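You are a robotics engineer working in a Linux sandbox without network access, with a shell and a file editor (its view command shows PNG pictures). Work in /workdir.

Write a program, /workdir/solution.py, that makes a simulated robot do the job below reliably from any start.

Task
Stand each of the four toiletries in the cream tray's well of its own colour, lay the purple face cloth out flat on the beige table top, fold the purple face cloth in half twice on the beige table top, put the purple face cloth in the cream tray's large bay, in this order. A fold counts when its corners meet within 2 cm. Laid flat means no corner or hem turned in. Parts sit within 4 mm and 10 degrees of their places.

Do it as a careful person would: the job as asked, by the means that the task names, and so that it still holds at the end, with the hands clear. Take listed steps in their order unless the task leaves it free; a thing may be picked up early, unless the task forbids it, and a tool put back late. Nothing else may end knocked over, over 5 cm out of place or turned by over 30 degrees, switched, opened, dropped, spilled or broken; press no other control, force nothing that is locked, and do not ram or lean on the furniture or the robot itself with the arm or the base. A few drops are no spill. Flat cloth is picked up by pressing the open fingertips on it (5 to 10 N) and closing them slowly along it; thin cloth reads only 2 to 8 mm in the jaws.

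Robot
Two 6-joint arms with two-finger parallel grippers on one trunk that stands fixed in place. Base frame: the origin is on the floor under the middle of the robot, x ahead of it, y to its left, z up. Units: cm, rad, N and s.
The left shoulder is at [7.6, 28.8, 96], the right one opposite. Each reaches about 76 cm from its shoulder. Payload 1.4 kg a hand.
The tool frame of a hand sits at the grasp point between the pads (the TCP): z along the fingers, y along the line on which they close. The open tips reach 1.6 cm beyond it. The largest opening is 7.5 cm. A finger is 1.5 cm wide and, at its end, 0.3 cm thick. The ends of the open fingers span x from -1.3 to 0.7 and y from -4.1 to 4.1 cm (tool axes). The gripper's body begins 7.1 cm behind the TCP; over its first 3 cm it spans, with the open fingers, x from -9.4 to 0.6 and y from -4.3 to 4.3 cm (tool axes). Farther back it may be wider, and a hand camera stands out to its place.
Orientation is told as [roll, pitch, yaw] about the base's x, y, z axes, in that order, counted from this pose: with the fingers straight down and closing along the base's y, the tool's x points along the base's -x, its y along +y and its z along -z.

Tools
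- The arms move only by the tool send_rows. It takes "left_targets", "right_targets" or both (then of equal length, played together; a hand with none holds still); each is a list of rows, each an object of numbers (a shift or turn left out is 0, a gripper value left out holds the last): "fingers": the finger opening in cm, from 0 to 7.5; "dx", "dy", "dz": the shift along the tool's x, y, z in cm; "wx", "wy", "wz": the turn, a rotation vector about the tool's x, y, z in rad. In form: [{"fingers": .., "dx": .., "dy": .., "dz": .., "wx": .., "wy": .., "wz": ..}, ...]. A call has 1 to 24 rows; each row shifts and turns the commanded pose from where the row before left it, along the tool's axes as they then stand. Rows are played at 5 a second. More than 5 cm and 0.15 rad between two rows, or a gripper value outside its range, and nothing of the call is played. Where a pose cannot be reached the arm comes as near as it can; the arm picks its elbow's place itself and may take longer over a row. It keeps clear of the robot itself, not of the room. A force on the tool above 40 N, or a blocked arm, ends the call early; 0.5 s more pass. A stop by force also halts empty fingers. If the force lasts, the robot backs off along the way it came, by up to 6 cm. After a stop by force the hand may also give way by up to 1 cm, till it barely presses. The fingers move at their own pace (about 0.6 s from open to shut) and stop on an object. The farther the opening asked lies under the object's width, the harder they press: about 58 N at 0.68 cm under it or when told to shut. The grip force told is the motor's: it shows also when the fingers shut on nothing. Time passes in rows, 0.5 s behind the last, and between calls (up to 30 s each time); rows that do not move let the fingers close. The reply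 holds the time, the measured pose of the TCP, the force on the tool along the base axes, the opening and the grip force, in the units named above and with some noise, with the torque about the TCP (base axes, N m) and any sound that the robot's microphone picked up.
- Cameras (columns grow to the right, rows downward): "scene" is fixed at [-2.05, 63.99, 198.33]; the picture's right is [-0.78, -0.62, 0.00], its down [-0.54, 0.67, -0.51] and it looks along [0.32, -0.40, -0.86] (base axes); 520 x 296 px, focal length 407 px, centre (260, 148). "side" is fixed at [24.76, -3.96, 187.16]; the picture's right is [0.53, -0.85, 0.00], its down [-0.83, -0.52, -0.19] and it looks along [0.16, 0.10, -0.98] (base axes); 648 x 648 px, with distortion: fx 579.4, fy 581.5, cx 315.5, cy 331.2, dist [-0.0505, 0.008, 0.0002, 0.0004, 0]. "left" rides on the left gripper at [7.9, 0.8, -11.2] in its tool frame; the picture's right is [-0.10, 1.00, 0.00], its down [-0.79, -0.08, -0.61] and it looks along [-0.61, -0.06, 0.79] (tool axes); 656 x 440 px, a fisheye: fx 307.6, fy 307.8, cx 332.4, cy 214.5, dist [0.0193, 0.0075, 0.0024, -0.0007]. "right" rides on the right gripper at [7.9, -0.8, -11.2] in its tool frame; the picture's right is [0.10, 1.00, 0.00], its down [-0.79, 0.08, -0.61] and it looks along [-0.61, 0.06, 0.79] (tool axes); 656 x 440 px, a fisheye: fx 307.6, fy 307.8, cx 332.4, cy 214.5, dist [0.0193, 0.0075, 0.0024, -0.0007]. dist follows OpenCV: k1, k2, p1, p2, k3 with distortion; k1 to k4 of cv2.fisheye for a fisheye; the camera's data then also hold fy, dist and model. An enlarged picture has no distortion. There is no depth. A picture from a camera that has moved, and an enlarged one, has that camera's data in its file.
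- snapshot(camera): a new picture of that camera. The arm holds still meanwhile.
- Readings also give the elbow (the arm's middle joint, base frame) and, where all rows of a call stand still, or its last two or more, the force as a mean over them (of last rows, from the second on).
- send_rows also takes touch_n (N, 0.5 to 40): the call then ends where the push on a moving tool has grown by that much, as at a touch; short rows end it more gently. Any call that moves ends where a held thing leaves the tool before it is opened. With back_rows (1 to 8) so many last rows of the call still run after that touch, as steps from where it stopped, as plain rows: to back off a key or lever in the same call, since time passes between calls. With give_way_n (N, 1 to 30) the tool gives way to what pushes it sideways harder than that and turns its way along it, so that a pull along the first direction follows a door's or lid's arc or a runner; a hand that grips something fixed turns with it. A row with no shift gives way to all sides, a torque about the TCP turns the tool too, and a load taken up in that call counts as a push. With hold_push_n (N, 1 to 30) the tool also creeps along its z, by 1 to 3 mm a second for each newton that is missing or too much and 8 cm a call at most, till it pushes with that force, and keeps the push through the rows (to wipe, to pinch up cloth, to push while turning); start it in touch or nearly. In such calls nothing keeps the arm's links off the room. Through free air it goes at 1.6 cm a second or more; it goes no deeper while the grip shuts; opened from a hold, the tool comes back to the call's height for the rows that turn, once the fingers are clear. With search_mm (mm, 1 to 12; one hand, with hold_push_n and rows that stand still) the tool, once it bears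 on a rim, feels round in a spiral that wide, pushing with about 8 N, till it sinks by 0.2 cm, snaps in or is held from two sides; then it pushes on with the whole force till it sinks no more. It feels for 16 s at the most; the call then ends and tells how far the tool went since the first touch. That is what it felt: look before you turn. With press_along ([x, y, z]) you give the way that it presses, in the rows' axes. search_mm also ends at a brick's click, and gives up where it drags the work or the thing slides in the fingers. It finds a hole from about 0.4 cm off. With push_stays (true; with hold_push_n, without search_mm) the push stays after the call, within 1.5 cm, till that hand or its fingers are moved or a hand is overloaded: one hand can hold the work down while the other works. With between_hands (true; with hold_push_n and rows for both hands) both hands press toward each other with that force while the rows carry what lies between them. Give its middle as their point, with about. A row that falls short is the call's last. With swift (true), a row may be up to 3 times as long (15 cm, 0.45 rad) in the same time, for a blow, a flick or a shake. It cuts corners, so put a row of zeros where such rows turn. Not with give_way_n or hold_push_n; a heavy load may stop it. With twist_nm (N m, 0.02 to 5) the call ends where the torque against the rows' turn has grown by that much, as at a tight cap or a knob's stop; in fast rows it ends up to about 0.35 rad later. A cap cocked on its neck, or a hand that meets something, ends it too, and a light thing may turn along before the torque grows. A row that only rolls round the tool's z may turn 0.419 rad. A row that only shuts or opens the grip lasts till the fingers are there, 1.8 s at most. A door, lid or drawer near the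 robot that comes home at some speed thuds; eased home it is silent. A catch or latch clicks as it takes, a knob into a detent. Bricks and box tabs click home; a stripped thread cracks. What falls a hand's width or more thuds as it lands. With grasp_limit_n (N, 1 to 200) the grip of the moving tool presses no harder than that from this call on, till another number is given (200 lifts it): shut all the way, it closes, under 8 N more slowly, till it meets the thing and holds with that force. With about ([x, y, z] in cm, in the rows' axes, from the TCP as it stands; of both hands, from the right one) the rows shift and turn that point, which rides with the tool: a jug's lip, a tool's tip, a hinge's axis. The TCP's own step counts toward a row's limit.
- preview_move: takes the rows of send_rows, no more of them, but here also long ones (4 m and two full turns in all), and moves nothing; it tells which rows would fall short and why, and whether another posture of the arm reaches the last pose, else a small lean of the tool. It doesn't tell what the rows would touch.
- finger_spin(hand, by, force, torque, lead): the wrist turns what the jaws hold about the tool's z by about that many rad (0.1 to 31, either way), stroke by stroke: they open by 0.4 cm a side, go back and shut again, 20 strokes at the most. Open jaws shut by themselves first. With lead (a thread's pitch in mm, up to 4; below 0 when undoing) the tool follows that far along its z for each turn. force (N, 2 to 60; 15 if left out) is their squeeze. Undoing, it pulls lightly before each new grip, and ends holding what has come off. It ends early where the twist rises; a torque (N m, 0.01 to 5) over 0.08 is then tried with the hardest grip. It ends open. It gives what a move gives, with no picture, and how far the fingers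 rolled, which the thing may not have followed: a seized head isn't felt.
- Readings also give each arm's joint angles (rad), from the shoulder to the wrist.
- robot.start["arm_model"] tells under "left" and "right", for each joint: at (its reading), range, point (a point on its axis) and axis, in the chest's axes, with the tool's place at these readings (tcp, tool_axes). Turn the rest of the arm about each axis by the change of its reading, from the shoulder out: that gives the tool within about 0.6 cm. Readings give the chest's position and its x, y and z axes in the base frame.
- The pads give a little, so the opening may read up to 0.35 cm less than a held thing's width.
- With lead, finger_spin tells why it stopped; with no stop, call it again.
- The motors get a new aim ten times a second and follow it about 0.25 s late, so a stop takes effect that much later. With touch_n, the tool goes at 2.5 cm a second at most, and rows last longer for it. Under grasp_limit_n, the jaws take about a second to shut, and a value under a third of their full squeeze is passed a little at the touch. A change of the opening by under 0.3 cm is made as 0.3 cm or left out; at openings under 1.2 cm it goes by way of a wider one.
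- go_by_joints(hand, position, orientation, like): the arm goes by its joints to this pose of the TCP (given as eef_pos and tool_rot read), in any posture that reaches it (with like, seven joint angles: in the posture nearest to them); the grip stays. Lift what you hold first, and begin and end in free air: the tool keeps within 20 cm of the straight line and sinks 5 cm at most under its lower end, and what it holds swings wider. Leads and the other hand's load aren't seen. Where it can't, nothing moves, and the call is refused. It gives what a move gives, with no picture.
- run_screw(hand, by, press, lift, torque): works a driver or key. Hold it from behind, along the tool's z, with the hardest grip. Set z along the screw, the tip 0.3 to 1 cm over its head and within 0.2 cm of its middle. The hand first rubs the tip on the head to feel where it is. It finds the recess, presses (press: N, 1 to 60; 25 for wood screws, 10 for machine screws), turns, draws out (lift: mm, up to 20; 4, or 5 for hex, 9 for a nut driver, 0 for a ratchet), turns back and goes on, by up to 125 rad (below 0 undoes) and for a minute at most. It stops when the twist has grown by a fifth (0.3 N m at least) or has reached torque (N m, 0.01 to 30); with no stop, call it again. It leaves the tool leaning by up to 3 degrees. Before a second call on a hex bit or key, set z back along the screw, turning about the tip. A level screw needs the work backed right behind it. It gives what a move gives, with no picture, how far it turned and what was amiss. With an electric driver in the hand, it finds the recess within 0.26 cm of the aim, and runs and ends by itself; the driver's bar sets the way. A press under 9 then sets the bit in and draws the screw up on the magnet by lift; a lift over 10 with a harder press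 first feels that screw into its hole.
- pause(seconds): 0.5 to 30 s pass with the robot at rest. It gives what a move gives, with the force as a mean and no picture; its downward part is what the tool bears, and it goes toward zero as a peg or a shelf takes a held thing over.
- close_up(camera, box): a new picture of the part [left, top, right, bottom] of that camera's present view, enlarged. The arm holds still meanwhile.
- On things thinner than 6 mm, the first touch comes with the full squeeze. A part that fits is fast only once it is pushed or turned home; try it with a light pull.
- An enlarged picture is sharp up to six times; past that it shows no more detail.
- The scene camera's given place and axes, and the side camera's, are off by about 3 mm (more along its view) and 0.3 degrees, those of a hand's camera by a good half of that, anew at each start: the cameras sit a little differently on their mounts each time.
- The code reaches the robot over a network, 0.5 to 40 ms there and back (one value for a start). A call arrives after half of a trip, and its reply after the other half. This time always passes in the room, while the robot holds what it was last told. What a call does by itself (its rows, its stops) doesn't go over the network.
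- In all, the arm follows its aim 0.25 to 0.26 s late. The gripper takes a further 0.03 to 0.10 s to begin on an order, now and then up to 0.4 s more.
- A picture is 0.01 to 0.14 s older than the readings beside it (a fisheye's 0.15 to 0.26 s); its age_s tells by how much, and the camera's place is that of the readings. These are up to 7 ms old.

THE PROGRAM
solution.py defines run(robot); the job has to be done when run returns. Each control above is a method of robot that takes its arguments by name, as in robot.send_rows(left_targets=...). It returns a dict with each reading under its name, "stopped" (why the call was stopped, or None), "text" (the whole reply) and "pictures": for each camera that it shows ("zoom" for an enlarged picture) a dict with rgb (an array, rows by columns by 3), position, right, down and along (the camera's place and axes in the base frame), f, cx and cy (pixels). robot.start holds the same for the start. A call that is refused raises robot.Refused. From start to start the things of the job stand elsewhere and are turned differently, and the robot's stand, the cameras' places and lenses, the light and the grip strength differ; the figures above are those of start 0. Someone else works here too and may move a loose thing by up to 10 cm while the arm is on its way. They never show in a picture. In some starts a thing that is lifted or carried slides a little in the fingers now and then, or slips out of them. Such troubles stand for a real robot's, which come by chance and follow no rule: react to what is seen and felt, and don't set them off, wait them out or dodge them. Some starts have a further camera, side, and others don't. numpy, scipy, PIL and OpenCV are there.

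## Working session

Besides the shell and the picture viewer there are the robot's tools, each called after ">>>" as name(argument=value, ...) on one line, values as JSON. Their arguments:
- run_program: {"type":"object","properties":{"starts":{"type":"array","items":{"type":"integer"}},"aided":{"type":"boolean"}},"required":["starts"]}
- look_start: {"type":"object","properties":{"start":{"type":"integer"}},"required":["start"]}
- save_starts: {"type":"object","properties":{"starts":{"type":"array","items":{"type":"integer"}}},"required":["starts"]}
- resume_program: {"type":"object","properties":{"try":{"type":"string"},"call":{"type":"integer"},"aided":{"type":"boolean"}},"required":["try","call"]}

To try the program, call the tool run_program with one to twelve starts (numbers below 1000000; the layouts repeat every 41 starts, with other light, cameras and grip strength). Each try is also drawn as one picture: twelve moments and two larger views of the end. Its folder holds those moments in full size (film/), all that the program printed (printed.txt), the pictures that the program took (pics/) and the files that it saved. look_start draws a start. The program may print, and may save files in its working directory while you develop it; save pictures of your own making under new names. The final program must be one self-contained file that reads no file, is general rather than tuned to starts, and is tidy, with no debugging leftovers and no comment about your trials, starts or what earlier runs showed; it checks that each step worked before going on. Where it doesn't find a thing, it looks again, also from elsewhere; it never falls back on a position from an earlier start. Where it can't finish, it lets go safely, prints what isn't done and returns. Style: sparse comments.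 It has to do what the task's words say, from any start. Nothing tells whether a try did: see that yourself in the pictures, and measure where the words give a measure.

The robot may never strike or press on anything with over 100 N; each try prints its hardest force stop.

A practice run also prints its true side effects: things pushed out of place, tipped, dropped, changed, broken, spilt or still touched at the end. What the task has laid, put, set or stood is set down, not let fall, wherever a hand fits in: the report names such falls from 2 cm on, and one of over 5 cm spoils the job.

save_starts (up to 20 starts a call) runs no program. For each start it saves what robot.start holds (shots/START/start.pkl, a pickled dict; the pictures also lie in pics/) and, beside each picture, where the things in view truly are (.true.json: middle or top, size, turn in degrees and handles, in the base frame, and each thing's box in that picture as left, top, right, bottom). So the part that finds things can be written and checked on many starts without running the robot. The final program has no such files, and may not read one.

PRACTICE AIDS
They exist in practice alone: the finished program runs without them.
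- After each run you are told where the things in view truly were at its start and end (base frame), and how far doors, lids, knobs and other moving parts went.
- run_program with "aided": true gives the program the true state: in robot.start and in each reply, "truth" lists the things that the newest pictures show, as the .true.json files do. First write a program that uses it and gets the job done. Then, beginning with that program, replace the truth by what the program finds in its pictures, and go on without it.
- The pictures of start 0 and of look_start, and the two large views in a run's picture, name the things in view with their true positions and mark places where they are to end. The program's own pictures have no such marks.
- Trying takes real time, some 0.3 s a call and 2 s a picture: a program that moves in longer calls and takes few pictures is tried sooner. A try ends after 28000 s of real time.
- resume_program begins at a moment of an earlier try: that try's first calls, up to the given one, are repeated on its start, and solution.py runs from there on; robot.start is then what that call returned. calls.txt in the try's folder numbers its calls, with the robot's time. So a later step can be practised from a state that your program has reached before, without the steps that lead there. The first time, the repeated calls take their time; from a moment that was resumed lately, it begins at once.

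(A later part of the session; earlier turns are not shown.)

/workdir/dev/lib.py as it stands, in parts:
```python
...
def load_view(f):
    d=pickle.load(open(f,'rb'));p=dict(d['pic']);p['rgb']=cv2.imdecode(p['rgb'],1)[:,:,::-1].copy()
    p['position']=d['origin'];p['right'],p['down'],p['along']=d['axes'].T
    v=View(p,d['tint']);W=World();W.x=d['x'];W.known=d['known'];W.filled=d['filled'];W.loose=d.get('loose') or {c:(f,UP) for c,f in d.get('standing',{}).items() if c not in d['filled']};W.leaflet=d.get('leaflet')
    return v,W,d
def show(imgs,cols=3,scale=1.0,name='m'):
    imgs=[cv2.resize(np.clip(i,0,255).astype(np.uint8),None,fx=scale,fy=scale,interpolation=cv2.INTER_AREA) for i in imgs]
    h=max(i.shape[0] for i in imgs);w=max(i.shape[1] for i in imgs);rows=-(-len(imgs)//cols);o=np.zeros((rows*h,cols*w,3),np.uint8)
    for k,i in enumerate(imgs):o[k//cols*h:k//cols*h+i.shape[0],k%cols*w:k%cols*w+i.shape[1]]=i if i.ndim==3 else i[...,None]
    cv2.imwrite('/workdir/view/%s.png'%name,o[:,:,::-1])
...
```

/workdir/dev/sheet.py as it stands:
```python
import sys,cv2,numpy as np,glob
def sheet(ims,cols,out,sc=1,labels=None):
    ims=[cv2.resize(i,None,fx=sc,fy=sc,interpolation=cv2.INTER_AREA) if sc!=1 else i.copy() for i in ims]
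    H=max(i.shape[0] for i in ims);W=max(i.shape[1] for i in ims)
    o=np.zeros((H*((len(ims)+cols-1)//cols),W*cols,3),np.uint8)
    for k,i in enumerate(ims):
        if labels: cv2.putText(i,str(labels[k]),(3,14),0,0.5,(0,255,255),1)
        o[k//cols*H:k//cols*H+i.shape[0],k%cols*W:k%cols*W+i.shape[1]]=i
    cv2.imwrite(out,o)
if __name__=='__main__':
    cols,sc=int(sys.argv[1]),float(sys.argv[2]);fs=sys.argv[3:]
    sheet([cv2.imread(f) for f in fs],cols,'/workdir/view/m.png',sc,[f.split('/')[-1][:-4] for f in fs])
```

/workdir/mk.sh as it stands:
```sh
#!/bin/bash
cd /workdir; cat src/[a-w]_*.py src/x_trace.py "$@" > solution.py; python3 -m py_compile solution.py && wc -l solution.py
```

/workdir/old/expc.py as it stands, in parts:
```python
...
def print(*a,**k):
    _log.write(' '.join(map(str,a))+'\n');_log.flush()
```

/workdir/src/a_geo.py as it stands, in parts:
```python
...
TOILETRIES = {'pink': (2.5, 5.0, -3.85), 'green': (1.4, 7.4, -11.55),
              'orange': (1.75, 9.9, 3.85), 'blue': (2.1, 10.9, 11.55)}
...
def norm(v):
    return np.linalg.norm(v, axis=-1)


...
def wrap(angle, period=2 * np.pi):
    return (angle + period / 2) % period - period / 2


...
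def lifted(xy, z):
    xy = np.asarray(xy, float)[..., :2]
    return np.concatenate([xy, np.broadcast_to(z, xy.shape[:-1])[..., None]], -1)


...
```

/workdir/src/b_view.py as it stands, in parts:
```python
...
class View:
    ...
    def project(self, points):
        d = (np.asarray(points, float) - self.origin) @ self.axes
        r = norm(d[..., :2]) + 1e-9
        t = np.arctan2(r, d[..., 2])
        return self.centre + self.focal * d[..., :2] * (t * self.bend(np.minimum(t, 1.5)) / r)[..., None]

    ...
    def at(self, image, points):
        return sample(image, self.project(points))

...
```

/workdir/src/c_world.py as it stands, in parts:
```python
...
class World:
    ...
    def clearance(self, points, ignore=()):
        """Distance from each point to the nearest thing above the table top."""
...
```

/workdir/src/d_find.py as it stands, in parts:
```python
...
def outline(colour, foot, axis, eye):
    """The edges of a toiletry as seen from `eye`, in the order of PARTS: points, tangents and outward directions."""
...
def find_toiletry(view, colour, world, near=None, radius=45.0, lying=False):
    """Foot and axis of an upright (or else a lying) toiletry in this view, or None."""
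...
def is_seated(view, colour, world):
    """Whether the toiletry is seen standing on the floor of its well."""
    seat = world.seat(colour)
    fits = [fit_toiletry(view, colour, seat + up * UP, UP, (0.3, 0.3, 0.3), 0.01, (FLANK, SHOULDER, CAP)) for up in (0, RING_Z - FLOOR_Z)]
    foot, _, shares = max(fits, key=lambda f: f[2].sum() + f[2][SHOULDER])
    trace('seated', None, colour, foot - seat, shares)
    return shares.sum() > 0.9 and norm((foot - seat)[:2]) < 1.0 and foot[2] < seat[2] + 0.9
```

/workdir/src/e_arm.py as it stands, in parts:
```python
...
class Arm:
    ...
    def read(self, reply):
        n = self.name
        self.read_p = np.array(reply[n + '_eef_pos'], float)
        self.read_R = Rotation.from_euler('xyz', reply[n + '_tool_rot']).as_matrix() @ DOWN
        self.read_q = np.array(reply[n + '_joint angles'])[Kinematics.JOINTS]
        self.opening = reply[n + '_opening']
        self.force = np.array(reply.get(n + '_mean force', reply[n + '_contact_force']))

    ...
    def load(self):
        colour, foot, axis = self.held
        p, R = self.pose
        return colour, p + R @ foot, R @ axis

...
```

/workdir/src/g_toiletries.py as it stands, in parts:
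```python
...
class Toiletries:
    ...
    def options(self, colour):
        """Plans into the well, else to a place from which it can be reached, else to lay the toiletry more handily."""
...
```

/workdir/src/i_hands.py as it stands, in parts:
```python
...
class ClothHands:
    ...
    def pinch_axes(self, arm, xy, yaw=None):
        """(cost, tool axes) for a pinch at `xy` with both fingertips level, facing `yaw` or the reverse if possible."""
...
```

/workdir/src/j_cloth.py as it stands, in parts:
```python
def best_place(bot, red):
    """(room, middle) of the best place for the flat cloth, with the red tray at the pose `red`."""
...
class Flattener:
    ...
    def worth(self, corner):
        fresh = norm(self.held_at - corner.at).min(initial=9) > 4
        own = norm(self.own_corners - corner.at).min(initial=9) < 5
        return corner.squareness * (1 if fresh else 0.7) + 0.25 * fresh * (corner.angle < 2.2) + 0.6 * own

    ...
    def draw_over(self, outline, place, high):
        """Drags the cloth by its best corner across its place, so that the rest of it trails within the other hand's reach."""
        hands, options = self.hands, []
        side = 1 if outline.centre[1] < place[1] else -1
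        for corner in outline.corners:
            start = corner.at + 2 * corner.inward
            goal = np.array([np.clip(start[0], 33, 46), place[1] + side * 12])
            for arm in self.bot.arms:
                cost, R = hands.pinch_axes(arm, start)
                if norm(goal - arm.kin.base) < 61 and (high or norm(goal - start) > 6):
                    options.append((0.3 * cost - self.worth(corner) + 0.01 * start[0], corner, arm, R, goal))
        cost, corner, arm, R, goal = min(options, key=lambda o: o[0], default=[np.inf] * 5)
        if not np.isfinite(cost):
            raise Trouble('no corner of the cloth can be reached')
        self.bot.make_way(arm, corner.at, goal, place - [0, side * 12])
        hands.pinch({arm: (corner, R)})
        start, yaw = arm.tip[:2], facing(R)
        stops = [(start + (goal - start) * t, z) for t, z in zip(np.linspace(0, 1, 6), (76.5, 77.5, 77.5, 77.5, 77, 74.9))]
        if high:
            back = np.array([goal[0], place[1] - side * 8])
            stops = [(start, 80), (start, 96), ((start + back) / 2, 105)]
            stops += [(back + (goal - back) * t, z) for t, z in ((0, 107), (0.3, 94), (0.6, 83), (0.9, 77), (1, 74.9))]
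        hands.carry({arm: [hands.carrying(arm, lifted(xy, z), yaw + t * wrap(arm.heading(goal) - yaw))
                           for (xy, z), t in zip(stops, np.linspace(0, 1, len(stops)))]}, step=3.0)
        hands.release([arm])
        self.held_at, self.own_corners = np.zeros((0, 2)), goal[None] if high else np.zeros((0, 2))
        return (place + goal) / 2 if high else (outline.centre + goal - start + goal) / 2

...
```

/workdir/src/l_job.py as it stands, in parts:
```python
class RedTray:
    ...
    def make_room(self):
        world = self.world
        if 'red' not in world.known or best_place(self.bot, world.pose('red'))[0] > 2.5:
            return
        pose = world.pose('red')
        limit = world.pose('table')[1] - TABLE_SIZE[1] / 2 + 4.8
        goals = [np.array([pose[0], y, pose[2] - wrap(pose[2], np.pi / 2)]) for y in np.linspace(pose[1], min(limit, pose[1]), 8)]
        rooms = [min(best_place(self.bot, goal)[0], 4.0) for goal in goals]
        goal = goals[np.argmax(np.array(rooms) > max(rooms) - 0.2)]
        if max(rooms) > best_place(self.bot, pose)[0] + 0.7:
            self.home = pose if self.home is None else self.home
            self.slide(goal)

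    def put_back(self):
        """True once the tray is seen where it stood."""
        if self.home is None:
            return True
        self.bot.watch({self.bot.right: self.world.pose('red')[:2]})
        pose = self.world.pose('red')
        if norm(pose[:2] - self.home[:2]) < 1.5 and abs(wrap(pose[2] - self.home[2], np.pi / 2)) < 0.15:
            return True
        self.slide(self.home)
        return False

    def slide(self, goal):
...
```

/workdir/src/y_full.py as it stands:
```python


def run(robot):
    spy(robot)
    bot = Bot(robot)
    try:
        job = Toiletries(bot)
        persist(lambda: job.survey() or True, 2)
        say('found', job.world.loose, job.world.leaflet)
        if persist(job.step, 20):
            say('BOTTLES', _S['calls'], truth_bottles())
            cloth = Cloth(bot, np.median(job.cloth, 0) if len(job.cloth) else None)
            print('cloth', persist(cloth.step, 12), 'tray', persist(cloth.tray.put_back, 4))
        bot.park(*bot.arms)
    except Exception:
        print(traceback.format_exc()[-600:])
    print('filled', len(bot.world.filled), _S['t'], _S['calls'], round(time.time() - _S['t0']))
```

```bash
cd /workdir && python3 - <<'EOF'
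s=open('src/j_cloth.py').read()
a=s.index("        for corner in outline.corners:\n            start = corner.at");b=s.index("        cost, corner, arm, R, goal = min(")
s=s[:a]+'''        for corner, arm in itertools.product(outline.corners, self.bot.arms):
            start = corner.at + 2 * corner.inward
            cost, R = hands.pinch_axes(arm, start)
            for x, beyond in itertools.product((34, 38, 42, 46), (12, 8, 4, 0, -4)):
                goal = np.array([x, place[1] + side * beyond])
                if norm(goal - arm.kin.base) < 59 and (high or norm(goal - start) > 6):
                    room = self.bot.world.clearance(lifted(np.linspace(start, goal, 8)[2:], 75)).min()
                    detour = 0.01 * abs(x - start[0]) - 0.02 * beyond - 0.03 * min(room, 8)
                    options.append((0.3 * cost - self.worth(corner) + 0.01 * start[0] + detour, corner, arm, R, goal))
'''+s[b:]
open('src/j_cloth.py','w').write(s)
s=open('src/l_job.py').read()
s=s.replace('''        if 'red' not in world.known or best_place(self.bot, world.pose('red'))[0] > 2.5:
            return
        pose = world.pose('red')
''','''        if 'red' not in world.known:
            return
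        pose = world.pose('red')
        self.home = pose if self.home is None else self.home
        if best_place(self.bot, pose)[0] > 2.5:
            return
''').replace('''            self.home = pose if self.home is None else self.home
            self.slide(goal)''','''            self.slide(goal)''').replace("< 1.5 and abs(wrap(pose[2] - self.home[2], np.pi / 2)) < 0.15","< 2.0 and abs(wrap(pose[2] - self.home[2], np.pi / 2)) < 0.2")
open('src/l_job.py','w').write(s)
EOF
export OMP_NUM_THREADS=1 OPENBLAS_NUM_THREADS=1; timeout 400 python3 dev/fakecloth.py 24 34 35 2>&1 | tail; ./mk.sh src/y_full.py
```

```text
24 [42.5 12.5] 2.2 2.2 draw spread spread F1(15,29) F2(l0-1) stow(l0 in0 body89 q-90 c0.7) DONE 162 9s
34 [42.5 13.5] 3.7 3.7 draw spread spread F1(15,29) F2(l0-1) stow(l0 in0 body169 q-90 c0.7) DONE 164 9s
35 [44.5  5. ] 5.7 5.7 draw spread spread F1(20,24) F2(l0-1) stow(l0 in0 body178 q-90 c0.7) DONE 154 7s
2301 solution.py
```

```bash
cd /workdir && export OMP_NUM_THREADS=1 OPENBLAS_NUM_THREADS=1; ls runs | tr '\n' ' '; cat > dev/finds.py <<'EOF'
exec(open('/workdir/dev/lib.py').read())
NAMES = dict(blue='shower gel bottle', orange='shampoo bottle', pink='hand cream jar', green='deodorant stick')
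def trace(*a):pass
E={c:[] for c in TOILETRIES};S=collections.Counter()
for run in sys.argv[1:]:
  for f in sorted(glob.glob('runs/%s/v*.pkl'%run)):
    v,W,d=load_view(f)
    for c in TOILETRIES:
        T=d['T'].get(NAMES[c])
        if not T or (d['held'] and d['held'][0]==c):continue
        t=np.array(T['centre']);t[2]-=TOILETRIES[c][1]/2;dist=norm(t[:2]-v.origin[:2]);uv=v.project(t)
        vis=dist<40 and 20<uv[0]<636 and 20<uv[1]<420 and v.at(v.by_fingers,t)<.5 or norm(t[:2]-d['pose'][0][:2])<4
        if not vis:continue
        if c in W.filled:
            ok=is_seated(v,c,W);S['seated',bool(ok),bool(dist<25)]+=1
            continue
        ly=(T.get('tilt') or 0)>45
        v.dbg2=[0]*5;t0=time.time()
        r=find_toiletry(v,c,W,lying=ly)
        S['lying' if ly else 'up',r is not None]+=1
        if ly:print(f[5:-4],c,'lying',T['centre'],r and (r[0]+r[1]*TOILETRIES[c][1]/2,r[1]),T.get('yaw'),np.round(np.array(v.dbg2,float),2),round(time.time()-t0,1));continue
        if r is not None:E[c].append(r[0]-t)
        if (r is None and dist<25) or (r is not None and norm((r[0]-t)[:2])>1):print(f[5:-4],c,round(dist),None if r is None else r[0]-t,np.round(np.array(v.dbg2,float),2))
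for c in E:print(c,len(E[c]),np.std(E[c],0),np.mean(E[c],0))
print(S)
EOF
timeout 500 python3 dev/finds.py '016*' '017*' 2>&1 | tail -50
```

```text
004_start0 005_start4 005_start6 006_start11 006_start20 007_start1 007_start12 007_start14 007_start17 007_start2 007_start21 007_start27 007_start28 007_start33 007_start39 007_start40 007_start7 008_start10 008_start36 008_start39 009_start36 010_start10 010_start36 011_start10 011_start36 011_start37 011_start39 012_start10 013_start10 014_start10 015_start10 016_start12 016_start13 016_start27 016_start5 017_start10 017_start11 017_start12 017_start28 017_start36 017_start6 018_start6 019_start6 020_start6 021_start6 022_start6 023_start6 024_start6 016_start12/v010 green 3 None [0. 0. 0. 0. 0.]
016_start12/v012 green 3 None [0. 0. 0. 0. 0.]
016_start12/v014 green 3 None [0. 0. 0. 0. 0.]
016_start12/v016 green 3 None [0. 0. 0. 0. 0.]
016_start12/v018 green 4 None [0. 0. 0. 0. 0.]
016_start12/v020 green 3 None [0. 0. 0. 0. 0.]
016_start12/v022 green 3 None [0. 0. 0. 0. 0.]
016_start12/v024 green 3 None [0. 0. 0. 0. 0.]
016_start12/v026 green 3 None [0. 0. 0. 0. 0.]
016_start12/v028 green 4 None [0. 0. 0. 0. 0.]
016_start12/v030 green 3 None [0. 0. 0. 0. 0.]
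016_start12/v032 green 4 None [0. 0. 0. 0. 0.]
016_start13/v002 green 22 [ 0.08  1.37 -0.51] [0.74 1.   1.   0.86 1.  ]
016_start13/v002 blue 29 [-0.01  1.96 -0.49] [0.65 0.39 0.07 0.27 0.23]
016_start5/v004 green 7 None [0. 0. 0. 0. 0.]
016_start5/v010 green 5 None [0. 0. 0. 0. 0.]
017_start10/v002 blue 27 [ 1.03  0.48 -0.47] [0.62 0.08 0.   0.07 0.04]
017_start10/v009 pink 13 [-0.12 -1.27  0.42] [0.62 0.33 0.   0.   0.54]
017_start10/v009 green 21 None [0.81 0.   0.   0.   0.38]
017_start10/v009 blue 23 None [0.66 0.08 0.21 0.   0.32]
017_start10/v010 pink 12 [-0.26 -1.31  0.5 ] [0.58 0.   0.07 0.07 0.3 ]
017_start10/v010 green 20 None [0.81 0.   0.   0.   0.38]
017_start10/v010 orange 15 [-0.13 -1.11  0.58] [1.08 0.39 0.07 0.85 0.22]
017_start10/v010 blue 22 None [0. 0. 0. 0. 0.]
017_start11/v009 orange 19 None [0.66 0.27 0.21 0.11 0.  ]
017_start11/v026 green 13 [ 0.25 -1.04  0.4 ] [0.76 0.29 0.07 0.07 0.  ]
017_start11/v027 orange 14 [ 0.9  -0.9   0.28] [0.79 0.47 0.   0.   0.17]
017_start11/v027 blue 21 [ 0.74 -1.28  0.08] [0.94 0.37 0.07 0.   0.  ]
017_start12/v024 blue 19 None [0. 0. 0. 0. 0.]
017_start28/v002 pink 22 [ 0.72  1.29 -0.27] [1.15 0.83 0.14 0.86 0.96]
017_start28/v002 orange 29 [ 1.07  1.56 -0.49] [0.66 0.08 0.   0.71 0.42]
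017_start28/v016 blue 25 None [1.07 0.11 0.43 0.89 0.  ]
017_start36/v002 pink 19 [ 0.55  0.85 -0.16] [1.17 0.83 0.21 0.86 0.75]
017_start36/v002 green 23 None [0. 0. 0. 0. 0.]
017_start36/v013 pink 14 [ 0.46 -1.05  0.97] [0.83 0.21 0.14 0.07 0.  ]
017_start36/v013 orange 18 None [0.97 0.25 0.14 0.   0.3 ]
017_start36/v013 blue 24 None [0. 0. 0. 0. 0.]
017_start6/v009 green 21 None [0.68 0.38 0.   0.   0.  ]
pink 61 [0.18 0.41 0.19] [ 0.12 -0.01  0.05]
green 38 [0.16 0.44 0.16] [ 0.24  0.09 -0.14]
orange 62 [0.23 0.33 0.21] [ 0.19 -0.08  0.  ]
blue 70 [0.23 0.37 0.19] [ 0.21 -0.03 -0.05]
Counter({('up', True): 231, ('seated', True, True): 92, ('up', False): 32, ('seated', True, False): 30, ('seated', False, False): 13, ('seated', False, True): 10})
```

>>> run_program(starts=[0,5,27,34,6,21], aided=true)

```text
start 0: the program ran to its end; ended at 334 s after 224 calls; force stops 0; side effects: none; picture: runs/025_start0/film.png
truly, at the start (base frame, cm): cream shower kit tray middle [49.3, 29.2, 75.7], turned -165.0 degrees; shower gel bottle middle [41.4, -29.9, 79.8], turned -83.0 degrees; shampoo bottle middle [40.5, -22.0, 79.3], turned -83.0 degrees; hand cream jar middle [32.5, -22.9, 76.9], turned -83.0 degrees; deodorant stick middle [33.5, -30.8, 78.1], turned -83.0 degrees; purple face cloth middle [67.8, -22.4, 75.9], its own corners [[67.7, -21.0, 74.3], [76.3, -13.6, 74.3], [67.5, -33.0, 74.3], [52.9, -21.9, 74.4]], 36% lying open; beige table top top [64.5, 23.0, 74.0], turned -90.0 degrees; cream tray's large bay top [53.4, 30.3, 74.4], turned -165.0 degrees; glass cleaner spray middle [47.8, -54.0, 99.0], turned -6.0 degrees; glass cleaner trigger middle [44.4, -53.6, 108.2], turned to -0.0 degrees (shut 0.0, open 20.0); descaler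 spray middle [48.4, -63.5, 99.0], turned 13.0 degrees; descaler trigger middle [45.1, -64.2, 108.2], turned to -0.0 degrees (shut 0.0, open 20.0); red toiletry tray middle [37.0, -26.4, 74.6], turned -83.0 degrees; toilet gel bottle middle [49.7, -73.9, 97.4], turned 15.0 degrees; sanitiser spray middle [60.8, -53.1, 99.0], turned -5.0 degrees; degreaser trigger middle [58.0, -62.6, 108.2], turned to -0.0 degrees (shut 0.0, open 20.0)
truly, at the end (base frame, cm): cream shower kit tray middle [49.3, 29.3, 75.7], turned -165.0 degrees; shower gel bottle middle [42.6, 15.8, 79.8], turned -31.0 degrees; shampoo bottle middle [40.7, 23.0, 79.3], turned -17.0 degrees; hand cream jar middle [38.7, 30.3, 76.9], turned -3.0 degrees; deodorant stick middle [36.7, 37.9, 78.1], turned 24.0 degrees; purple face cloth middle [55.8, -6.7, 75.1], its own corners [[62.9, -7.5, 74.3], [65.8, -22.4, 74.3], [39.7, -9.2, 74.4], [45.3, 5.9, 74.3]], 55% lying open; beige table top top [64.5, 23.0, 74.0], turned -90.0 degrees; cream tray's large bay top [53.5, 30.4, 74.4], turned -165.0 degrees; glass cleaner trigger middle [44.4, -53.6, 108.2], turned to -0.0 degrees (shut 0.0, open 20.0); glass cleaner spray middle [47.8, -54.0, 99.0], turned -6.0 degrees; descaler trigger middle [45.1, -64.2, 108.2], turned to -0.0 degrees (shut 0.0, open 20.0); descaler spray middle [48.4, -63.5, 99.0], turned 13.0 degrees; red toiletry tray middle [36.8, -27.1, 74.6], turned -85.0 degrees; sanitiser trigger middle [57.4, -52.8, 108.2], turned to -0.0 degrees (shut 0.0, open 20.0); toilet gel bottle middle [49.7, -73.9, 97.4], turned 15.0 degrees; sanitiser spray middle [60.8, -53.1, 99.0], turned -5.0 degrees
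truly, parts that move: glass cleaner trigger turns from 0 (shut) to 20 (open) degrees: -0 at the start, -0 to -0 on the way, -0 at the end; descaler trigger turns from 0 (shut) to 20 (open) degrees: -0 at the start, -0 to -0 on the way, -0 at the end; degreaser trigger turns from 0 (shut) to 20 (open) degrees: -0 at the start, -0 to -0 on the way, -0 at the end; sanitiser trigger turns from 0 (shut) to 20 (open) degrees: -0 at the start, -0 to -0 on the way, -0 at the end; bathroom cleaner trigger turns from 0 (shut) to 20 (open) degrees: -0 at the start, -0 to -0 on the way, -0 at the end
cloth False tray True
filled 4 334.3 224 712

start 5: the program ran to its end; ended at 582 s after 370 calls; force stops 0; side effects: none; picture: runs/025_start5/film.png
truly, at the start (base frame, cm): cream shower kit tray middle [46.2, 29.8, 75.7], turned 10.0 degrees; shower gel bottle middle [35.5, -25.5, 79.8], turned -88.0 degrees; shampoo bottle middle [35.3, -17.5, 79.3], turned -88.0 degrees; hand cream jar middle [27.3, -17.7, 76.9], turned -88.0 degrees; deodorant stick middle [27.5, -25.7, 78.1], turned -88.0 degrees; purple face cloth middle [59.6, -20.8, 75.9], its own corners [[60.1, -19.8, 74.3], [70.1, -14.3, 74.3], [55.0, -31.6, 74.3], [45.9, -17.1, 74.4]], 34% lying open; beige table top top [59.5, 28.0, 74.0], turned -90.0 degrees; cream tray's large bay top [42.0, 29.0, 74.4], turned 10.0 degrees; glass cleaner trigger middle [39.4, -48.6, 108.2], turned to -0.0 degrees (shut 0.0, open 20.0); glass cleaner spray middle [42.8, -49.0, 99.0], turned -6.0 degrees; descaler trigger middle [40.1, -59.2, 108.2], turned to -0.0 degrees (shut 0.0, open 20.0); descaler spray middle [43.4, -58.5, 99.0], turned 13.0 degrees; sanitiser trigger middle [52.4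, -47.8, 108.2], turned to -0.0 degrees (shut 0.0, open 20.0); degreaser trigger middle [53.0, -57.6, 108.2], turned to -0.0 degrees (shut 0.0, open 20.0); sanitiser spray middle [55.8, -48.1, 99.0], turned -5.0 degrees; toilet gel bottle middle [44.7, -68.9, 97.4], turned 15.0 degrees
truly, at the end (base frame, cm): cream shower kit tray middle [46.2, 29.8, 75.7], turned 10.0 degrees; shower gel bottle middle [54.1, 42.8, 79.8], turned 8.0 degrees; shampoo bottle middle [55.4, 35.2, 79.3], turned -24.0 degrees; hand cream jar middle [56.8, 27.7, 76.9], turned -9.0 degrees; deodorant stick middle [57.9, 20.2, 78.1], turned -14.0 degrees; purple face cloth middle [51.4, -6.5, 74.6], its own corners [[44.6, -12.3, 75.4], [47.0, -25.9, 74.4], [36.6, 1.9, 74.3], [57.0, 12.9, 74.9]], 64% lying open; beige table top top [59.5, 28.0, 74.0], turned -90.0 degrees; cream tray's large bay top [42.0, 29.0, 74.4], turned 10.0 degrees; glass cleaner trigger middle [39.4, -48.6, 108.2], turned to -0.0 degrees (shut 0.0, open 20.0); glass cleaner spray middle [42.8, -49.0, 99.0], turned -6.0 degrees; descaler trigger middle [40.1, -59.2, 108.2], turned to -0.0 degrees (shut 0.0, open 20.0); descaler spray middle [43.4, -58.5, 99.0], turned 13.0 degrees; toilet gel bottle middle [44.7, -68.9, 97.4], turned 15.0 degrees; sanitiser trigger middle [52.4, -47.8, 108.2], turned to -0.0 degrees (shut 0.0, open 20.0); red toiletry tray middle [31.5, -22.1, 74.6], turned -89.0 degrees; degreaser trigger middle [53.0, -57.6, 108.2], turned to -0.0 degrees (shut 0.0, open 20.0)
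truly, parts that move: glass cleaner trigger turns from 0 (shut) to 20 (open) degrees: -0 at the start, -0 to -0 on the way, -0 at the end; descaler trigger turns from 0 (shut) to 20 (open) degrees: -0 at the start, -0 to -0 on the way, -0 at the end; sanitiser trigger turns from 0 (shut) to 20 (open) degrees: -0 at the start, -0 to -0 on the way, -0 at the end; degreaser trigger turns from 0 (shut) to 20 (open) degrees: -0 at the start, -0 to -0 on the way, -0 at the end; bathroom cleaner trigger turns from 0 (shut) to 20 (open) degrees: -0 at the start, -0 to -0 on the way, -0 at the end; floor cleaner trigger turns from 0 (shut) to 20 (open) degrees: -0 at the start, -0 to -0 on the way, -0 at the end
cloth False tray True
filled 4 582.0 370 1644

start 27: the program ran to its end; ended at 882 s after 564 calls; force stops 0; side effects: cart glass was pushed out of place; kit gel is still touched; picture: runs/025_start27/film.png
truly, at the start (base frame, cm): cream shower kit tray middle [48.9, 56.3, 75.7], turned -5.0 degrees; shower gel bottle middle [44.8, -8.6, 79.8], turned -82.0 degrees; shampoo bottle middle [43.7, -0.6, 79.3], turned -82.0 degrees; hand cream jar middle [35.7, -1.8, 76.9], turned -82.0 degrees; deodorant stick middle [36.9, -9.7, 78.1], turned -82.0 degrees; purple face cloth middle [64.0, 2.3, 75.8], its own corners [[63.8, 3.8, 74.3], [74.0, 9.3, 74.3], [62.0, -10.2, 74.3], [49.1, 5.2, 74.4]], 38% lying open; beige table top top [64.5, 43.0, 74.0], turned -90.0 degrees; cream tray's large bay top [44.6, 56.7, 74.4], turned -5.0 degrees; glass cleaner spray middle [47.8, -34.0, 99.0], turned -6.0 degrees; descaler spray middle [48.5, -43.5, 99.0], turned 13.0 degrees; glass cleaner trigger middle [44.4, -33.6, 108.2], turned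 to -0.0 degrees (shut 0.0, open 20.0); descaler trigger middle [45.2, -44.2, 108.2], turned to -0.0 degrees (shut 0.0, open 20.0); toilet gel bottle middle [49.7, -53.9, 97.4], turned 15.0 degrees; sanitiser trigger middle [57.4, -32.8, 108.2], turned to -0.0 degrees (shut 0.0, open 20.0); sanitiser spray middle [60.8, -33.1, 99.0], turned -5.0 degrees; degreaser spray middle [61.4, -42.6, 99.0], turned 0.0 degrees
truly, at the end (base frame, cm): cream shower kit tray middle [48.9, 56.3, 75.7], turned -5.0 degrees; shower gel bottle middle [15.5, 44.4, 96.4], turned -30.0 degrees; shampoo bottle middle [59.2, 59.1, 79.3], turned -18.0 degrees; hand cream jar middle [58.6, 51.6, 76.9], turned -43.0 degrees; deodorant stick middle [57.7, 44.0, 78.1], turned -15.0 degrees; purple face cloth middle [64.1, 2.3, 75.8], its own corners [[63.8, 3.8, 74.3], [74.0, 9.3, 74.3], [62.0, -10.2, 74.3], [49.0, 5.2, 74.4]], 38% lying open; beige table top top [64.5, 43.0, 74.0], turned -90.0 degrees; cream tray's large bay top [44.6, 56.7, 74.4], turned -5.0 degrees; glass cleaner trigger middle [43.2, -35.7, 108.2], turned to -0.0 degrees (shut 0.0, open 20.0); descaler trigger middle [45.1, -44.3, 108.2], turned to -0.0 degrees (shut 0.0, open 20.0); glass cleaner spray middle [46.3, -34.3, 99.0], turned 24.0 degrees; descaler spray middle [48.4, -43.5, 99.0], turned 14.0 degrees; toilet gel bottle middle [49.7, -53.9, 97.4], turned 15.0 degrees; degreaser trigger middle [58.0, -42.6, 108.2], turned to -0.0 degrees (shut 0.0, open 20.0); sanitiser trigger middle [57.4, -32.8, 108.2], turned to -0.0 degrees (shut 0.0, open 20.0)
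truly, parts that move: glass cleaner trigger turns from 0 (shut) to 20 (open) degrees: -0 at the start, -0 to -0 on the way, -0 at the end; descaler trigger turns from 0 (shut) to 20 (open) degrees: -0 at the start, -0 to -0 on the way, -0 at the end; sanitiser trigger turns from 0 (shut) to 20 (open) degrees: -0 at the start, -0 to -0 on the way, -0 at the end; degreaser trigger turns from 0 (shut) to 20 (open) degrees: -0 at the start, -0 to -0 on the way, -0 at the end
filled 3 882.2 564 1882

start 34: the program ran to its end; ended at 166 s after 91 calls; force stops 0; side effects: cart glass tipped; cart sanitiser tipped; cart descaler tipped; cart degreaser tipped; cart glass was pushed out of place; cart sanitiser was pushed out of place; picture: runs/025_start34/film.png
truly, at the start (base frame, cm): cream shower kit tray middle [35.6, 52.6, 75.7], turned -101.0 degrees; shower gel bottle middle [33.5, -17.8, 79.8], turned -97.0 degrees; shampoo bottle middle [34.4, -9.8, 79.3], turned -97.0 degrees; hand cream jar middle [26.5, -8.9, 76.9], turned -97.0 degrees; deodorant stick middle [25.5, -16.8, 78.1], turned -97.0 degrees; purple face cloth middle [63.5, -13.7, 75.9], its own corners [[63.9, -13.5, 74.3], [71.0, -3.7, 74.3], [65.4, -26.5, 74.3], [48.8, -15.8, 74.4]], 37% lying open; beige table top top [54.5, 33.0, 74.0], turned -90.0 degrees; cream tray's large bay top [36.4, 56.8, 74.4], turned -101.0 degrees; red toiletry tray middle [30.0, -13.3, 74.6], turned -97.0 degrees; leaflet middle [71.8, 29.4, 87.3], turned -88.0 degrees; glass cleaner spray middle [37.8, -44.0, 99.0], turned -6.0 degrees; glass cleaner trigger middle [34.4, -43.6, 108.2], turned to -0.0 degrees (shut 0.0, open 20.0)
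truly, at the end (base frame, cm): cream shower kit tray middle [35.6, 52.6, 75.7], turned -101.0 degrees; shower gel bottle middle [33.5, -17.8, 79.8], turned -97.0 degrees; shampoo bottle middle [34.4, -9.8, 79.3], turned -97.0 degrees; hand cream jar middle [26.5, -8.9, 76.9], turned -97.0 degrees; deodorant stick middle [25.5, -16.8, 78.1], turned -97.0 degrees; purple face cloth middle [65.5, -12.0, 75.5], its own corners [[66.2, -10.7, 74.3], [74.8, -2.2, 74.3], [69.3, -26.1, 74.3], [48.6, -16.7, 74.4]], 46% lying open; beige table top top [54.5, 33.0, 74.0], turned -90.0 degrees; cream tray's large bay top [36.4, 56.8, 74.4], turned -101.0 degrees; glass cleaner spray middle [47.7, -46.2, 87.6], turned 88.0 degrees; toilet gel bottle middle [39.5, -65.0, 97.4], turned -1.0 degrees; descaler spray middle [51.0, -51.2, 89.3], turned -41.0 degrees; descaler trigger middle [54.8, -42.4, 91.2], turned to -0.0 degrees (shut 0.0, open 20.0); glass cleaner trigger middle [56.8, -49.7, 86.5], turned to -0.0 degrees (shut 0.0, open 20.0); red toiletry tray middle [30.0, -13.3, 74.6], turned -97.0 degrees; degreaser spray middle [51.2, -70.8, 87.6], turned -21.0 degrees; degreaser trigger middle [44.7, -78.1, 87.4], turned to -0.0 degrees (shut 0.0, open 20.0)
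truly, parts that move: glass cleaner trigger turns from 0 (shut) to 20 (open) degrees: -0 at the start, -0 to -0 on the way, -0 at the end; sanitiser trigger turns from 0 (shut) to 20 (open) degrees: -0 at the start, -0 to -0 on the way, -0 at the end; descaler trigger turns from 0 (shut) to 20 (open) degrees: -0 at the start, -0 to -0 on the way, -0 at the end; degreaser trigger turns from 0 (shut) to 20 (open) degrees: -0 at the start, -0 to -0 on the way, -0 at the end; bathroom cleaner trigger turns from 0 (shut) to 20 (open) degrees: -0 at the start, -0 to -0 on the way, -0 at the end; floor cleaner trigger turns from 0 (shut) to 20 (open) degrees: -0 at the start, -0 to -0 on the way, -0 at the end
not found: the pink toiletry
filled 0 166.5 91 380

start 6: the program ran to its end; ended at 569 s after 339 calls; force stops 0; side effects: none; picture: runs/025_start6/film.png
truly, at the start (base frame, cm): cream shower kit tray middle [43.0, 37.5, 75.7], turned -79.0 degrees; shower gel bottle middle [40.8, -32.5, 79.8], turned -90.0 degrees; shampoo bottle middle [40.9, -24.5, 79.3], turned -90.0 degrees; hand cream jar middle [32.9, -24.4, 76.9], turned -90.0 degrees; deodorant stick middle [32.8, -32.4, 78.1], turned -90.0 degrees; purple face cloth middle [61.6, -26.5, 75.9], its own corners [[61.2, -25.7, 74.2], [68.8, -16.4, 74.3], [60.4, -35.8, 74.3], [46.8, -27.6, 74.4]], 36% lying open; beige table top top [59.5, 18.0, 74.0], turned -90.0 degrees; cream tray's large bay top [42.2, 41.7, 74.4], turned -79.0 degrees; glass cleaner trigger middle [39.4, -58.6, 108.2], turned to -0.0 degrees (shut 0.0, open 20.0); glass cleaner spray middle [42.8, -59.0, 99.0], turned -6.0 degrees; descaler trigger middle [40.1, -69.2, 108.2], turned to -0.0 degrees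 (shut 0.0, open 20.0); descaler spray middle [43.4, -68.5, 99.0], turned 13.0 degrees; sanitiser trigger middle [52.4, -57.8, 108.2], turned to -0.0 degrees (shut 0.0, open 20.0); sanitiser spray middle [55.8, -58.1, 99.0], turned -5.0 degrees; red toiletry tray middle [36.9, -28.5, 74.6], turned -90.0 degrees; degreaser trigger middle [53.0, -67.6, 108.2], turned to -0.0 degrees (shut 0.0, open 20.0)
truly, at the end (base frame, cm): cream shower kit tray middle [43.0, 37.5, 75.7], turned -79.0 degrees; shower gel bottle middle [55.9, 29.8, 79.8], turned 4.0 degrees; shampoo bottle middle [48.6, 28.3, 79.3], turned -9.0 degrees; hand cream jar middle [41.2, 27.0, 76.9], turned -91.0 degrees; deodorant stick middle [33.6, 25.6, 78.1], turned -1.0 degrees; purple face cloth middle [35.2, 5.8, 75.3], its own corners [[28.6, 13.7, 75.2], [28.0, 12.8, 75.0], [30.3, 11.9, 76.2], [29.1, 13.9, 74.4]], 27% lying open; beige table top top [59.5, 18.0, 74.0], turned -90.0 degrees; cream tray's large bay top [42.2, 41.7, 74.4], turned -79.0 degrees; glass cleaner trigger middle [39.4, -58.6, 108.2], turned to -0.0 degrees (shut 0.0, open 20.0); glass cleaner spray middle [42.8, -59.0, 99.0], turned -6.0 degrees; descaler spray middle [43.4, -68.5, 99.0], turned 13.0 degrees; red toiletry tray middle [36.9, -28.5, 74.6], turned -90.0 degrees; sanitiser trigger middle [52.4, -57.8, 108.2], turned to -0.0 degrees (shut 0.0, open 20.0); sanitiser spray middle [55.8, -58.1, 99.0], turned -5.0 degrees; degreaser trigger middle [53.0, -67.6, 108.2], turned to -0.0 degrees (shut 0.0, open 20.0); toilet gel bottle middle [44.7, -78.9, 97.4], turned 15.0 degrees
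truly, parts that move: glass cleaner trigger turns from 0 (shut) to 20 (open) degrees: -0 at the start, -0 to -0 on the way, -0 at the end; descaler trigger turns from 0 (shut) to 20 (open) degrees: -0 at the start, -0 to -0 on the way, -0 at the end; sanitiser trigger turns from 0 (shut) to 20 (open) degrees: -0 at the start, -0 to -0 on the way, -0 at the end; degreaser trigger turns from 0 (shut) to 20 (open) degrees: -0 at the start, -0 to -0 on the way, -0 at the end; bathroom cleaner trigger turns from 0 (shut) to 20 (open) degrees: -0 at the start, -0 to -0 on the way, -0 at the end
cloth False tray True
filled 4 568.6 339 1601

start 21: the program ran to its end; ended at 560 s after 337 calls; force stops 0; side effects: none; picture: runs/025_start21/film.png
truly, at the start (base frame, cm): cream shower kit tray middle [43.6, 64.5, 75.7], turned -68.0 degrees; shower gel bottle middle [39.5, -7.6, 79.8], turned -74.0 degrees; shampoo bottle middle [37.3, 0.1, 79.3], turned -74.0 degrees; hand cream jar middle [29.6, -2.1, 76.9], turned -74.0 degrees; deodorant stick middle [31.8, -9.8, 78.1], turned -74.0 degrees; purple face cloth middle [59.9, 2.2, 76.0], its own corners [[59.7, 3.6, 74.2], [71.3, 5.2, 74.8], [51.7, -2.7, 74.3], [47.0, 10.3, 74.4]], 37% lying open; beige table top top [59.5, 43.0, 74.0], turned -90.0 degrees; cream tray's large bay top [42.0, 68.4, 74.4], turned -68.0 degrees; descaler trigger middle [40.2, -44.2, 108.2], turned to -0.0 degrees (shut 0.0, open 20.0); glass cleaner trigger middle [39.4, -33.7, 108.2], turned to -0.0 degrees (shut 0.0, open 20.0); descaler spray middle [43.5, -43.5, 99.0], turned 13.0 degrees; glass cleaner spray middle [42.8, -34.0, 99.0], turned -6.0 degrees; toilet gel bottle middle [44.7, -53.9,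 97.4], turned 15.0 degrees; degreaser trigger middle [53.0, -42.6, 108.2], turned to -0.0 degrees (shut 0.0, open 20.0); sanitiser trigger middle [52.4, -32.8, 108.2], turned to -0.0 degrees (shut 0.0, open 20.0); degreaser spray middle [56.4, -42.6, 99.0], turned 0.0 degrees
truly, at the end (base frame, cm): cream shower kit tray middle [43.6, 64.5, 75.7], turned -68.0 degrees; shower gel bottle middle [57.9, 59.5, 79.8], turned 4.0 degrees; shampoo bottle middle [50.9, 56.7, 79.3], turned -1.0 degrees; hand cream jar middle [43.9, 53.8, 76.9], turned 86.0 degrees; deodorant stick middle [36.8, 51.0, 78.1], turned 17.0 degrees; purple face cloth middle [38.5, 14.6, 75.5], its own corners [[45.7, 5.4, 75.0], [39.8, 10.2, 76.7], [48.5, 15.9, 75.4], [46.1, 7.3, 74.3]], 29% lying open; beige table top top [59.5, 43.0, 74.0], turned -90.0 degrees; cream tray's large bay top [42.0, 68.4, 74.4], turned -68.0 degrees; descaler trigger middle [40.2, -44.2, 108.2], turned to -0.0 degrees (shut 0.0, open 20.0); descaler spray middle [43.5, -43.5, 99.0], turned 13.0 degrees; glass cleaner trigger middle [39.4, -33.7, 108.2], turned to -0.0 degrees (shut 0.0, open 20.0); glass cleaner spray middle [42.8, -34.0, 99.0], turned -6.0 degrees; toilet gel bottle middle [44.7, -53.9, 97.4], turned 15.0 degrees; degreaser trigger middle [53.0, -42.6, 108.2], turned to -0.0 degrees (shut 0.0, open 20.0); sanitiser trigger middle [52.4, -32.8, 108.2], turned to -0.0 degrees (shut 0.0, open 20.0); degreaser spray middle [56.4, -42.6, 99.0], turned 0.0 degrees
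truly, parts that move: descaler trigger turns from 0 (shut) to 20 (open) degrees: -0 at the start, -0 to -0 on the way, -0 at the end; glass cleaner trigger turns from 0 (shut) to 20 (open) degrees: -0 at the start, -0 to -0 on the way, -0 at the end; degreaser trigger turns from 0 (shut) to 20 (open) degrees: -0 at the start, -0 to -0 on the way, -0 at the end; sanitiser trigger turns from 0 (shut) to 20 (open) degrees: -0 at the start, -0 to -0 on the way, -0 at the end; bathroom cleaner trigger turns from 0 (shut) to 20 (open) degrees: -0 at the start, -0 to -0 on the way, -0 at the end
cloth False tray True
filled 4 560.5 337 1592
```

```bash
cd /workdir && cat > dev/ev.sh <<'EOF'
#!/bin/bash
# events of a run without sends and looks: ev.sh RUN [pattern]
grep -vE '^ *[0-9.]+ +(send|look|slid|load|seated|close|stretch) ' /workdir/runs/$1/log.txt | sed -e 's/np.float64//g; s/array//g' | grep -E "${2:-.}" | cut -c1-${W:-170}
EOF
chmod +x dev/ev.sh; for r in 34 27; do echo == $r; dev/ev.sh 025_start$r | head -${N:-26}; done
```

```text
== 34
 16.3 found {'blue': (([ 33.82, -16.47,  74.31]), ([0., 0., 1.])), 'green': (([ 25.69, -16.18,  74.28]), ([0., 0., 1.])), 'orange': (([34.07, -8.32, 74.28]), ([0., 0., 1.
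 16.3 carry 13 pink left [29.75 43.37 74.4 ] [0. 0. 1.] 10.0
 29.4 TROUBLE 17 the pink one is not where it was 
== 27
 16.6 found {'blue': (([44.98, -7.86, 74.27]), ([0., 0., 1.])), 'green': (([37.03, -8.97, 74.34]), ([0., 0., 1.])), 'orange': (([44.02,  0.44, 74.17]), ([0., 0., 1.])), '
 16.6 carry 13 pink left [58.73 51.75 74.4 ] [0. 0. 1.] 30.0
 53.7 carry 35 green left [57.98 44.06 74.4 ] [0. 0. 1.] 20.0
 94.4 carry 65 orange left [59.4  59.42 74.4 ] [0. 0. 1.] 40.0
121.6 TROUBLE 79 the orange one does not go into its well 
136.9 carry 88 orange left [59.3  59.41 74.4 ] [0. 0. 1.] 40.0
160.3 TROUBLE 102 the orange one does not go into its well 
175.9 carry 111 orange left [59.24 59.42 74.4 ] [0. 0. 1.] 40.0
218.9 TROUBLE 148 the orange one does not go into its well 
234.2 carry 157 orange left [59.16 59.4  74.4 ] [0. 0. 1.] 40.0
268.6 TROUBLE 183 the orange one does not go into its well 
284.1 carry 192 blue left [59.88 67.05 74.4 ] [0. 0. 1.] 50.0
309.8 TROUBLE 206 the blue one does not go into its well 
326.9 carry 215 orange left [59.12 59.37 74.4 ] [0. 0. 1.] 40.0
350.8 TROUBLE 227 the orange one does not go into its well 
366.8 carry 236 orange left [59.13 59.4  74.4 ] [0. 0. 1.] 40.0
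418.0 carry 281 blue left [59.84 67.02 74.4 ] [0. 0. 1.] 50.0
453.6 TROUBLE 304 the blue one does not go into its well 
466.5 carry 313 blue left [59.87 66.96 74.4 ] [0. 0. 1.] 50.0
514.9 TROUBLE 354 the blue one does not go into its well 
527.8 carry 363 blue left [59.87 66.9  74.4 ] [0. 0. 1.] 50.0
550.1 TROUBLE 376 the blue one does not go into its well 
566.7 carry 385 blue left [59.83 66.89 74.4 ] [0. 0. 1.] 50.0
590.4 TROUBLE 399 the blue one does not go into its well 
606.9 carry 408 blue left [59.82 66.9  74.4 ] [0. 0. 1.] 50.0
630.1 TROUBLE 422 the blue one does not go into its well 
```

```bash
cd /workdir && head -42 runs/025_start34/log.txt | cut -c1-210; cat > dev/vs.py <<'EOF'
# vs.py RUN SCALE COLS n n n : logged views as one sheet
exec(open('/workdir/dev/lib.py').read())
run,sc,cols=sys.argv[1],float(sys.argv[2]),int(sys.argv[3]);ims=[]
for n in sys.argv[4:]:
    d=pickle.load(open('/workdir/runs/%s/v%03d.pkl'%(run,int(n)),'rb'));im=cv2.imdecode(d['pic']['rgb'],1)[:,:,::-1].copy();cv2.putText(im,n,(5,40),0,1.3,(255,255,0),3);ims.append(im)
show(ims,cols,sc)
EOF
python3 dev/vs.py 025_start34 0.6 3 2 4 6 8 9 10
```

```text
  1.0   send 1 [('r', 2, [22.27, -1.78, 96.74], 7.51, [5.0, 7.0, 3.0])] 
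  4.5   send 2 [('l', 15, [20.79, 44.9, 98.02], 7.51, [-2.0, -2.0, -2.0]), ('r', 15, [19.75, -22.12, 98.03], 7.51, [-2.0, -1.0, -2.0])] 
  4.5  look 1 left [] {'kit'} kit [35.42 52.38  4.53] red [0. 0. 0.] sl [ 0.  -0.1  0.  -0.  -0.1  0. ] real 14
  4.5  look 2 right [] {'red'} kit [35.42 52.38  4.53] red [ 29.86 -12.34  -0.03] sl [ 0. -0. -0.  0.  0. -0.] real 19
  8.4   send 5 [('l', 8, [31.48, 49.19, 98.19], 7.51, [-4.0, -2.0, -1.0]), ('r', 8, [25.93, -15.43, 98.05], 7.51, [-0.0, -0.0, 0.0])] 
  8.4  look 3 left [19] {'kit'} kit [35.37 52.53  4.54] red [ 29.86 -12.34  -0.03] sl [-0.1 -0.   0.  -0.  -0.1  0. ] real 28
  8.4  look 4 right [41] {'red'} kit [35.37 52.53  4.54] red [ 30.46 -13.07  -0.11] sl [-0.1  0.  -0.  -0.1  0.1  0.1] real 31
 11.6   send 8 [('l', 8, [29.62, 53.37, 97.78], 7.51, [1.0, 0.0, 0.0]), ('r', 8, [24.56, -11.91, 97.89], 7.51, [2.0, 1.0, 1.0])] 
 11.6  look 5 left [46, 24] {'kit'} kit [35.45 52.48  4.51] red [ 30.52 -13.31  -0.11] sl [ 0.1 -0.  -0.1 -0.  -0.  -0. ] real 41
 11.6  look 6 right [49] {'red'} kit [35.45 52.48  4.51] red [ 30.55 -13.33  -0.11] sl [ 0.1  0.  -0.  -0.1 -0.1 -0. ] real 45
 16.3   send 11 [('l', 15, [34.52, 44.62, 98.11], 7.51, [2.0, 2.0, 1.0]), ('r', 15, [29.13, -21.22, 97.9], 7.51, [2.0, 1.0, 1.0])] 
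 16.3  look 7 left [20] {'kit'} kit [35.48 52.47  4.52] red [ 30.57 -13.4   -0.11] sl [-0.1 -0.1 -0.   0.1 -0.1 -0. ] real 56
 16.3  look 8 right [39] {'red'} kit [35.47 52.43  4.52] red [ 30.57 -13.36  -0.11] sl [-0.1  0.  -0.  -0.1  0.1 -0. ] real 60
 16.3 found {'blue': (array([ 33.82, -16.47,  74.31]), array([0., 0., 1.])), 'green': (array([ 25.69, -16.18,  74.28]), array([0., 0., 1.])), 'orange': (array([34.07, -8.32, 74.28]), array([0., 0., 1.])), 'pink
 16.3 carry 13 pink left [29.75 43.37 74.4 ] [0. 0. 1.] 10.0
 22.6   send 14 [('r', 22, [16.36, -46.14, 99.0], 7.51, [2.0, -1.0, 2.0])] 
 28.1   send 15 [('l', 24, [27.05, -7.17, 88.86], 7.51, [4.0, -3.0, 1.0])] 
 29.4   send 16 [('l', 4, [26.12, -8.22, 82.93], 7.51, [1.0, -2.0, 1.0])] 
 29.4  look 9 left [] {'red'} kit [35.39 52.31  4.52] red [ 30.38 -13.53  -0.11] sl [-0.3  0.   0.1  0.   0.2 -0. ] real 92
 29.4 TROUBLE 17 the pink one is not where it was 
 35.1   send 18 [('l', 24, [16.83, 46.01, 99.07], 7.51, [2.0, 0.0, 1.0])] 
 39.8   send 19 [('r', 20, [21.69, -12.87, 98.09], 7.51, [-1.0, -1.0, -1.0])] 
 39.8  look 10 right [40] {'red'} kit [35.39 52.31  4.52] red [ 30.39 -13.58  -0.11] sl [-0.   0.1  0.1  0.1  0.1  0. ] real 114
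 41.8   send 21 [('r', 5, [32.58, -16.88, 98.1], 7.51, [-3.0, -2.0, -2.0])] 
 41.8  look 11 right [42] {'red'} kit [35.4  52.32  4.52] red [ 30.32 -13.58  -0.11] sl [-0.  -0.1 -0.1 -0.1 -0.   0. ] real 121
 45.7   send 23 [('r', 14, [16.3, -45.92, 99.11], 7.51, [2.0, -5.0, 2.0])] 
 50.0   send 24 [('l', 18, [30.91, 12.91, 98.2], 7.51, [-1.0, 1.0, -1.0])] 
 50.0  look 12 left [32] {'red', 'kit'} kit [35.42 52.44  4.52] red [ 30.11 -13.75  -0.11] sl [-0.2  0.  -0.1 -0.2 -0.1 -0.1] real 139
 52.6   send 26 [('l', 8, [31.9, 29.72, 98.12], 7.51, [0.0, 0.0, 0.0])] 
 52.6  look 13 left [41, 34] {'red', 'kit'} kit [35.47 52.51  4.52] red [ 30.02 -13.82  -0.11] sl [ 0.   0.  -0.1 -0.1  0.  -0. ] real 146
 55.4   send 28 [('l', 8, [30.93, 46.85, 98.01], 7.51, [1.0, 1.0, 0.0])] 
 55.4  look 14 left [48] {'kit'} kit [35.48 52.49  4.52] red [ 30.04 -13.81  -0.11] sl [-0.1 -0.  -0.   0.  -0.1 -0. ] real 153
 57.9   send 30 [('l', 7, [32.73, 64.67, 98.13], 7.51, [-4.0, -4.0, -2.0])] 
 57.9  look 15 left [42] {'kit'} kit [35.48 52.43  4.52] red [ 30.05 -13.79  -0.11] sl [-0.1  0.2  0.1 -0.  -0.2 -0. ] real 158
 60.1   send 32 [('l', 6, [45.86, 60.8, 98.02], 7.51, [2.0, 1.0, 1.0])] 
 60.1  look 16 left [42] set() kit [35.48 52.46  4.52] red [ 30.05 -13.77  -0.11] sl [ 0.   0.1  0.1  0.1 -0.1  0.2] real 163
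 62.5   send 34 [('l', 6, [48.84, 47.04, 97.49], 7.51, [1.0, 1.0, 0.0])] 
 62.5  look 17 left [44] {'kit'} kit [35.47 52.47  4.52] red [ 30.05 -13.77  -0.11] sl [ 0.  -0.  -0.  -0.  -0.1  0.1] real 168
 64.6   send 36 [('l', 7, [51.2, 31.17, 97.54], 7.51, [10.0, 0.0, 3.0])] row 5 (row 5: joint 4 at its end (1 is at the shoulder); short by 1.1 cm and 0.035 rad)
 64.6  look 18 left [] set() kit [35.47 52.47  4.52] red [ 30.05 -13.77  -0.11] sl [0. 0. 0. 0. 0. 0.] real 174
 67.4   send 38 [('l', 7, [49.0, 12.47, 98.7], 7.51, [-5.0, 2.0, -3.0])] 
 67.4  look 19 left [] set() kit [35.47 52.47  4.52] red [ 30.05 -13.77  -0.11] sl [0. 0. 0. 0. 0. 0.] real 180
```

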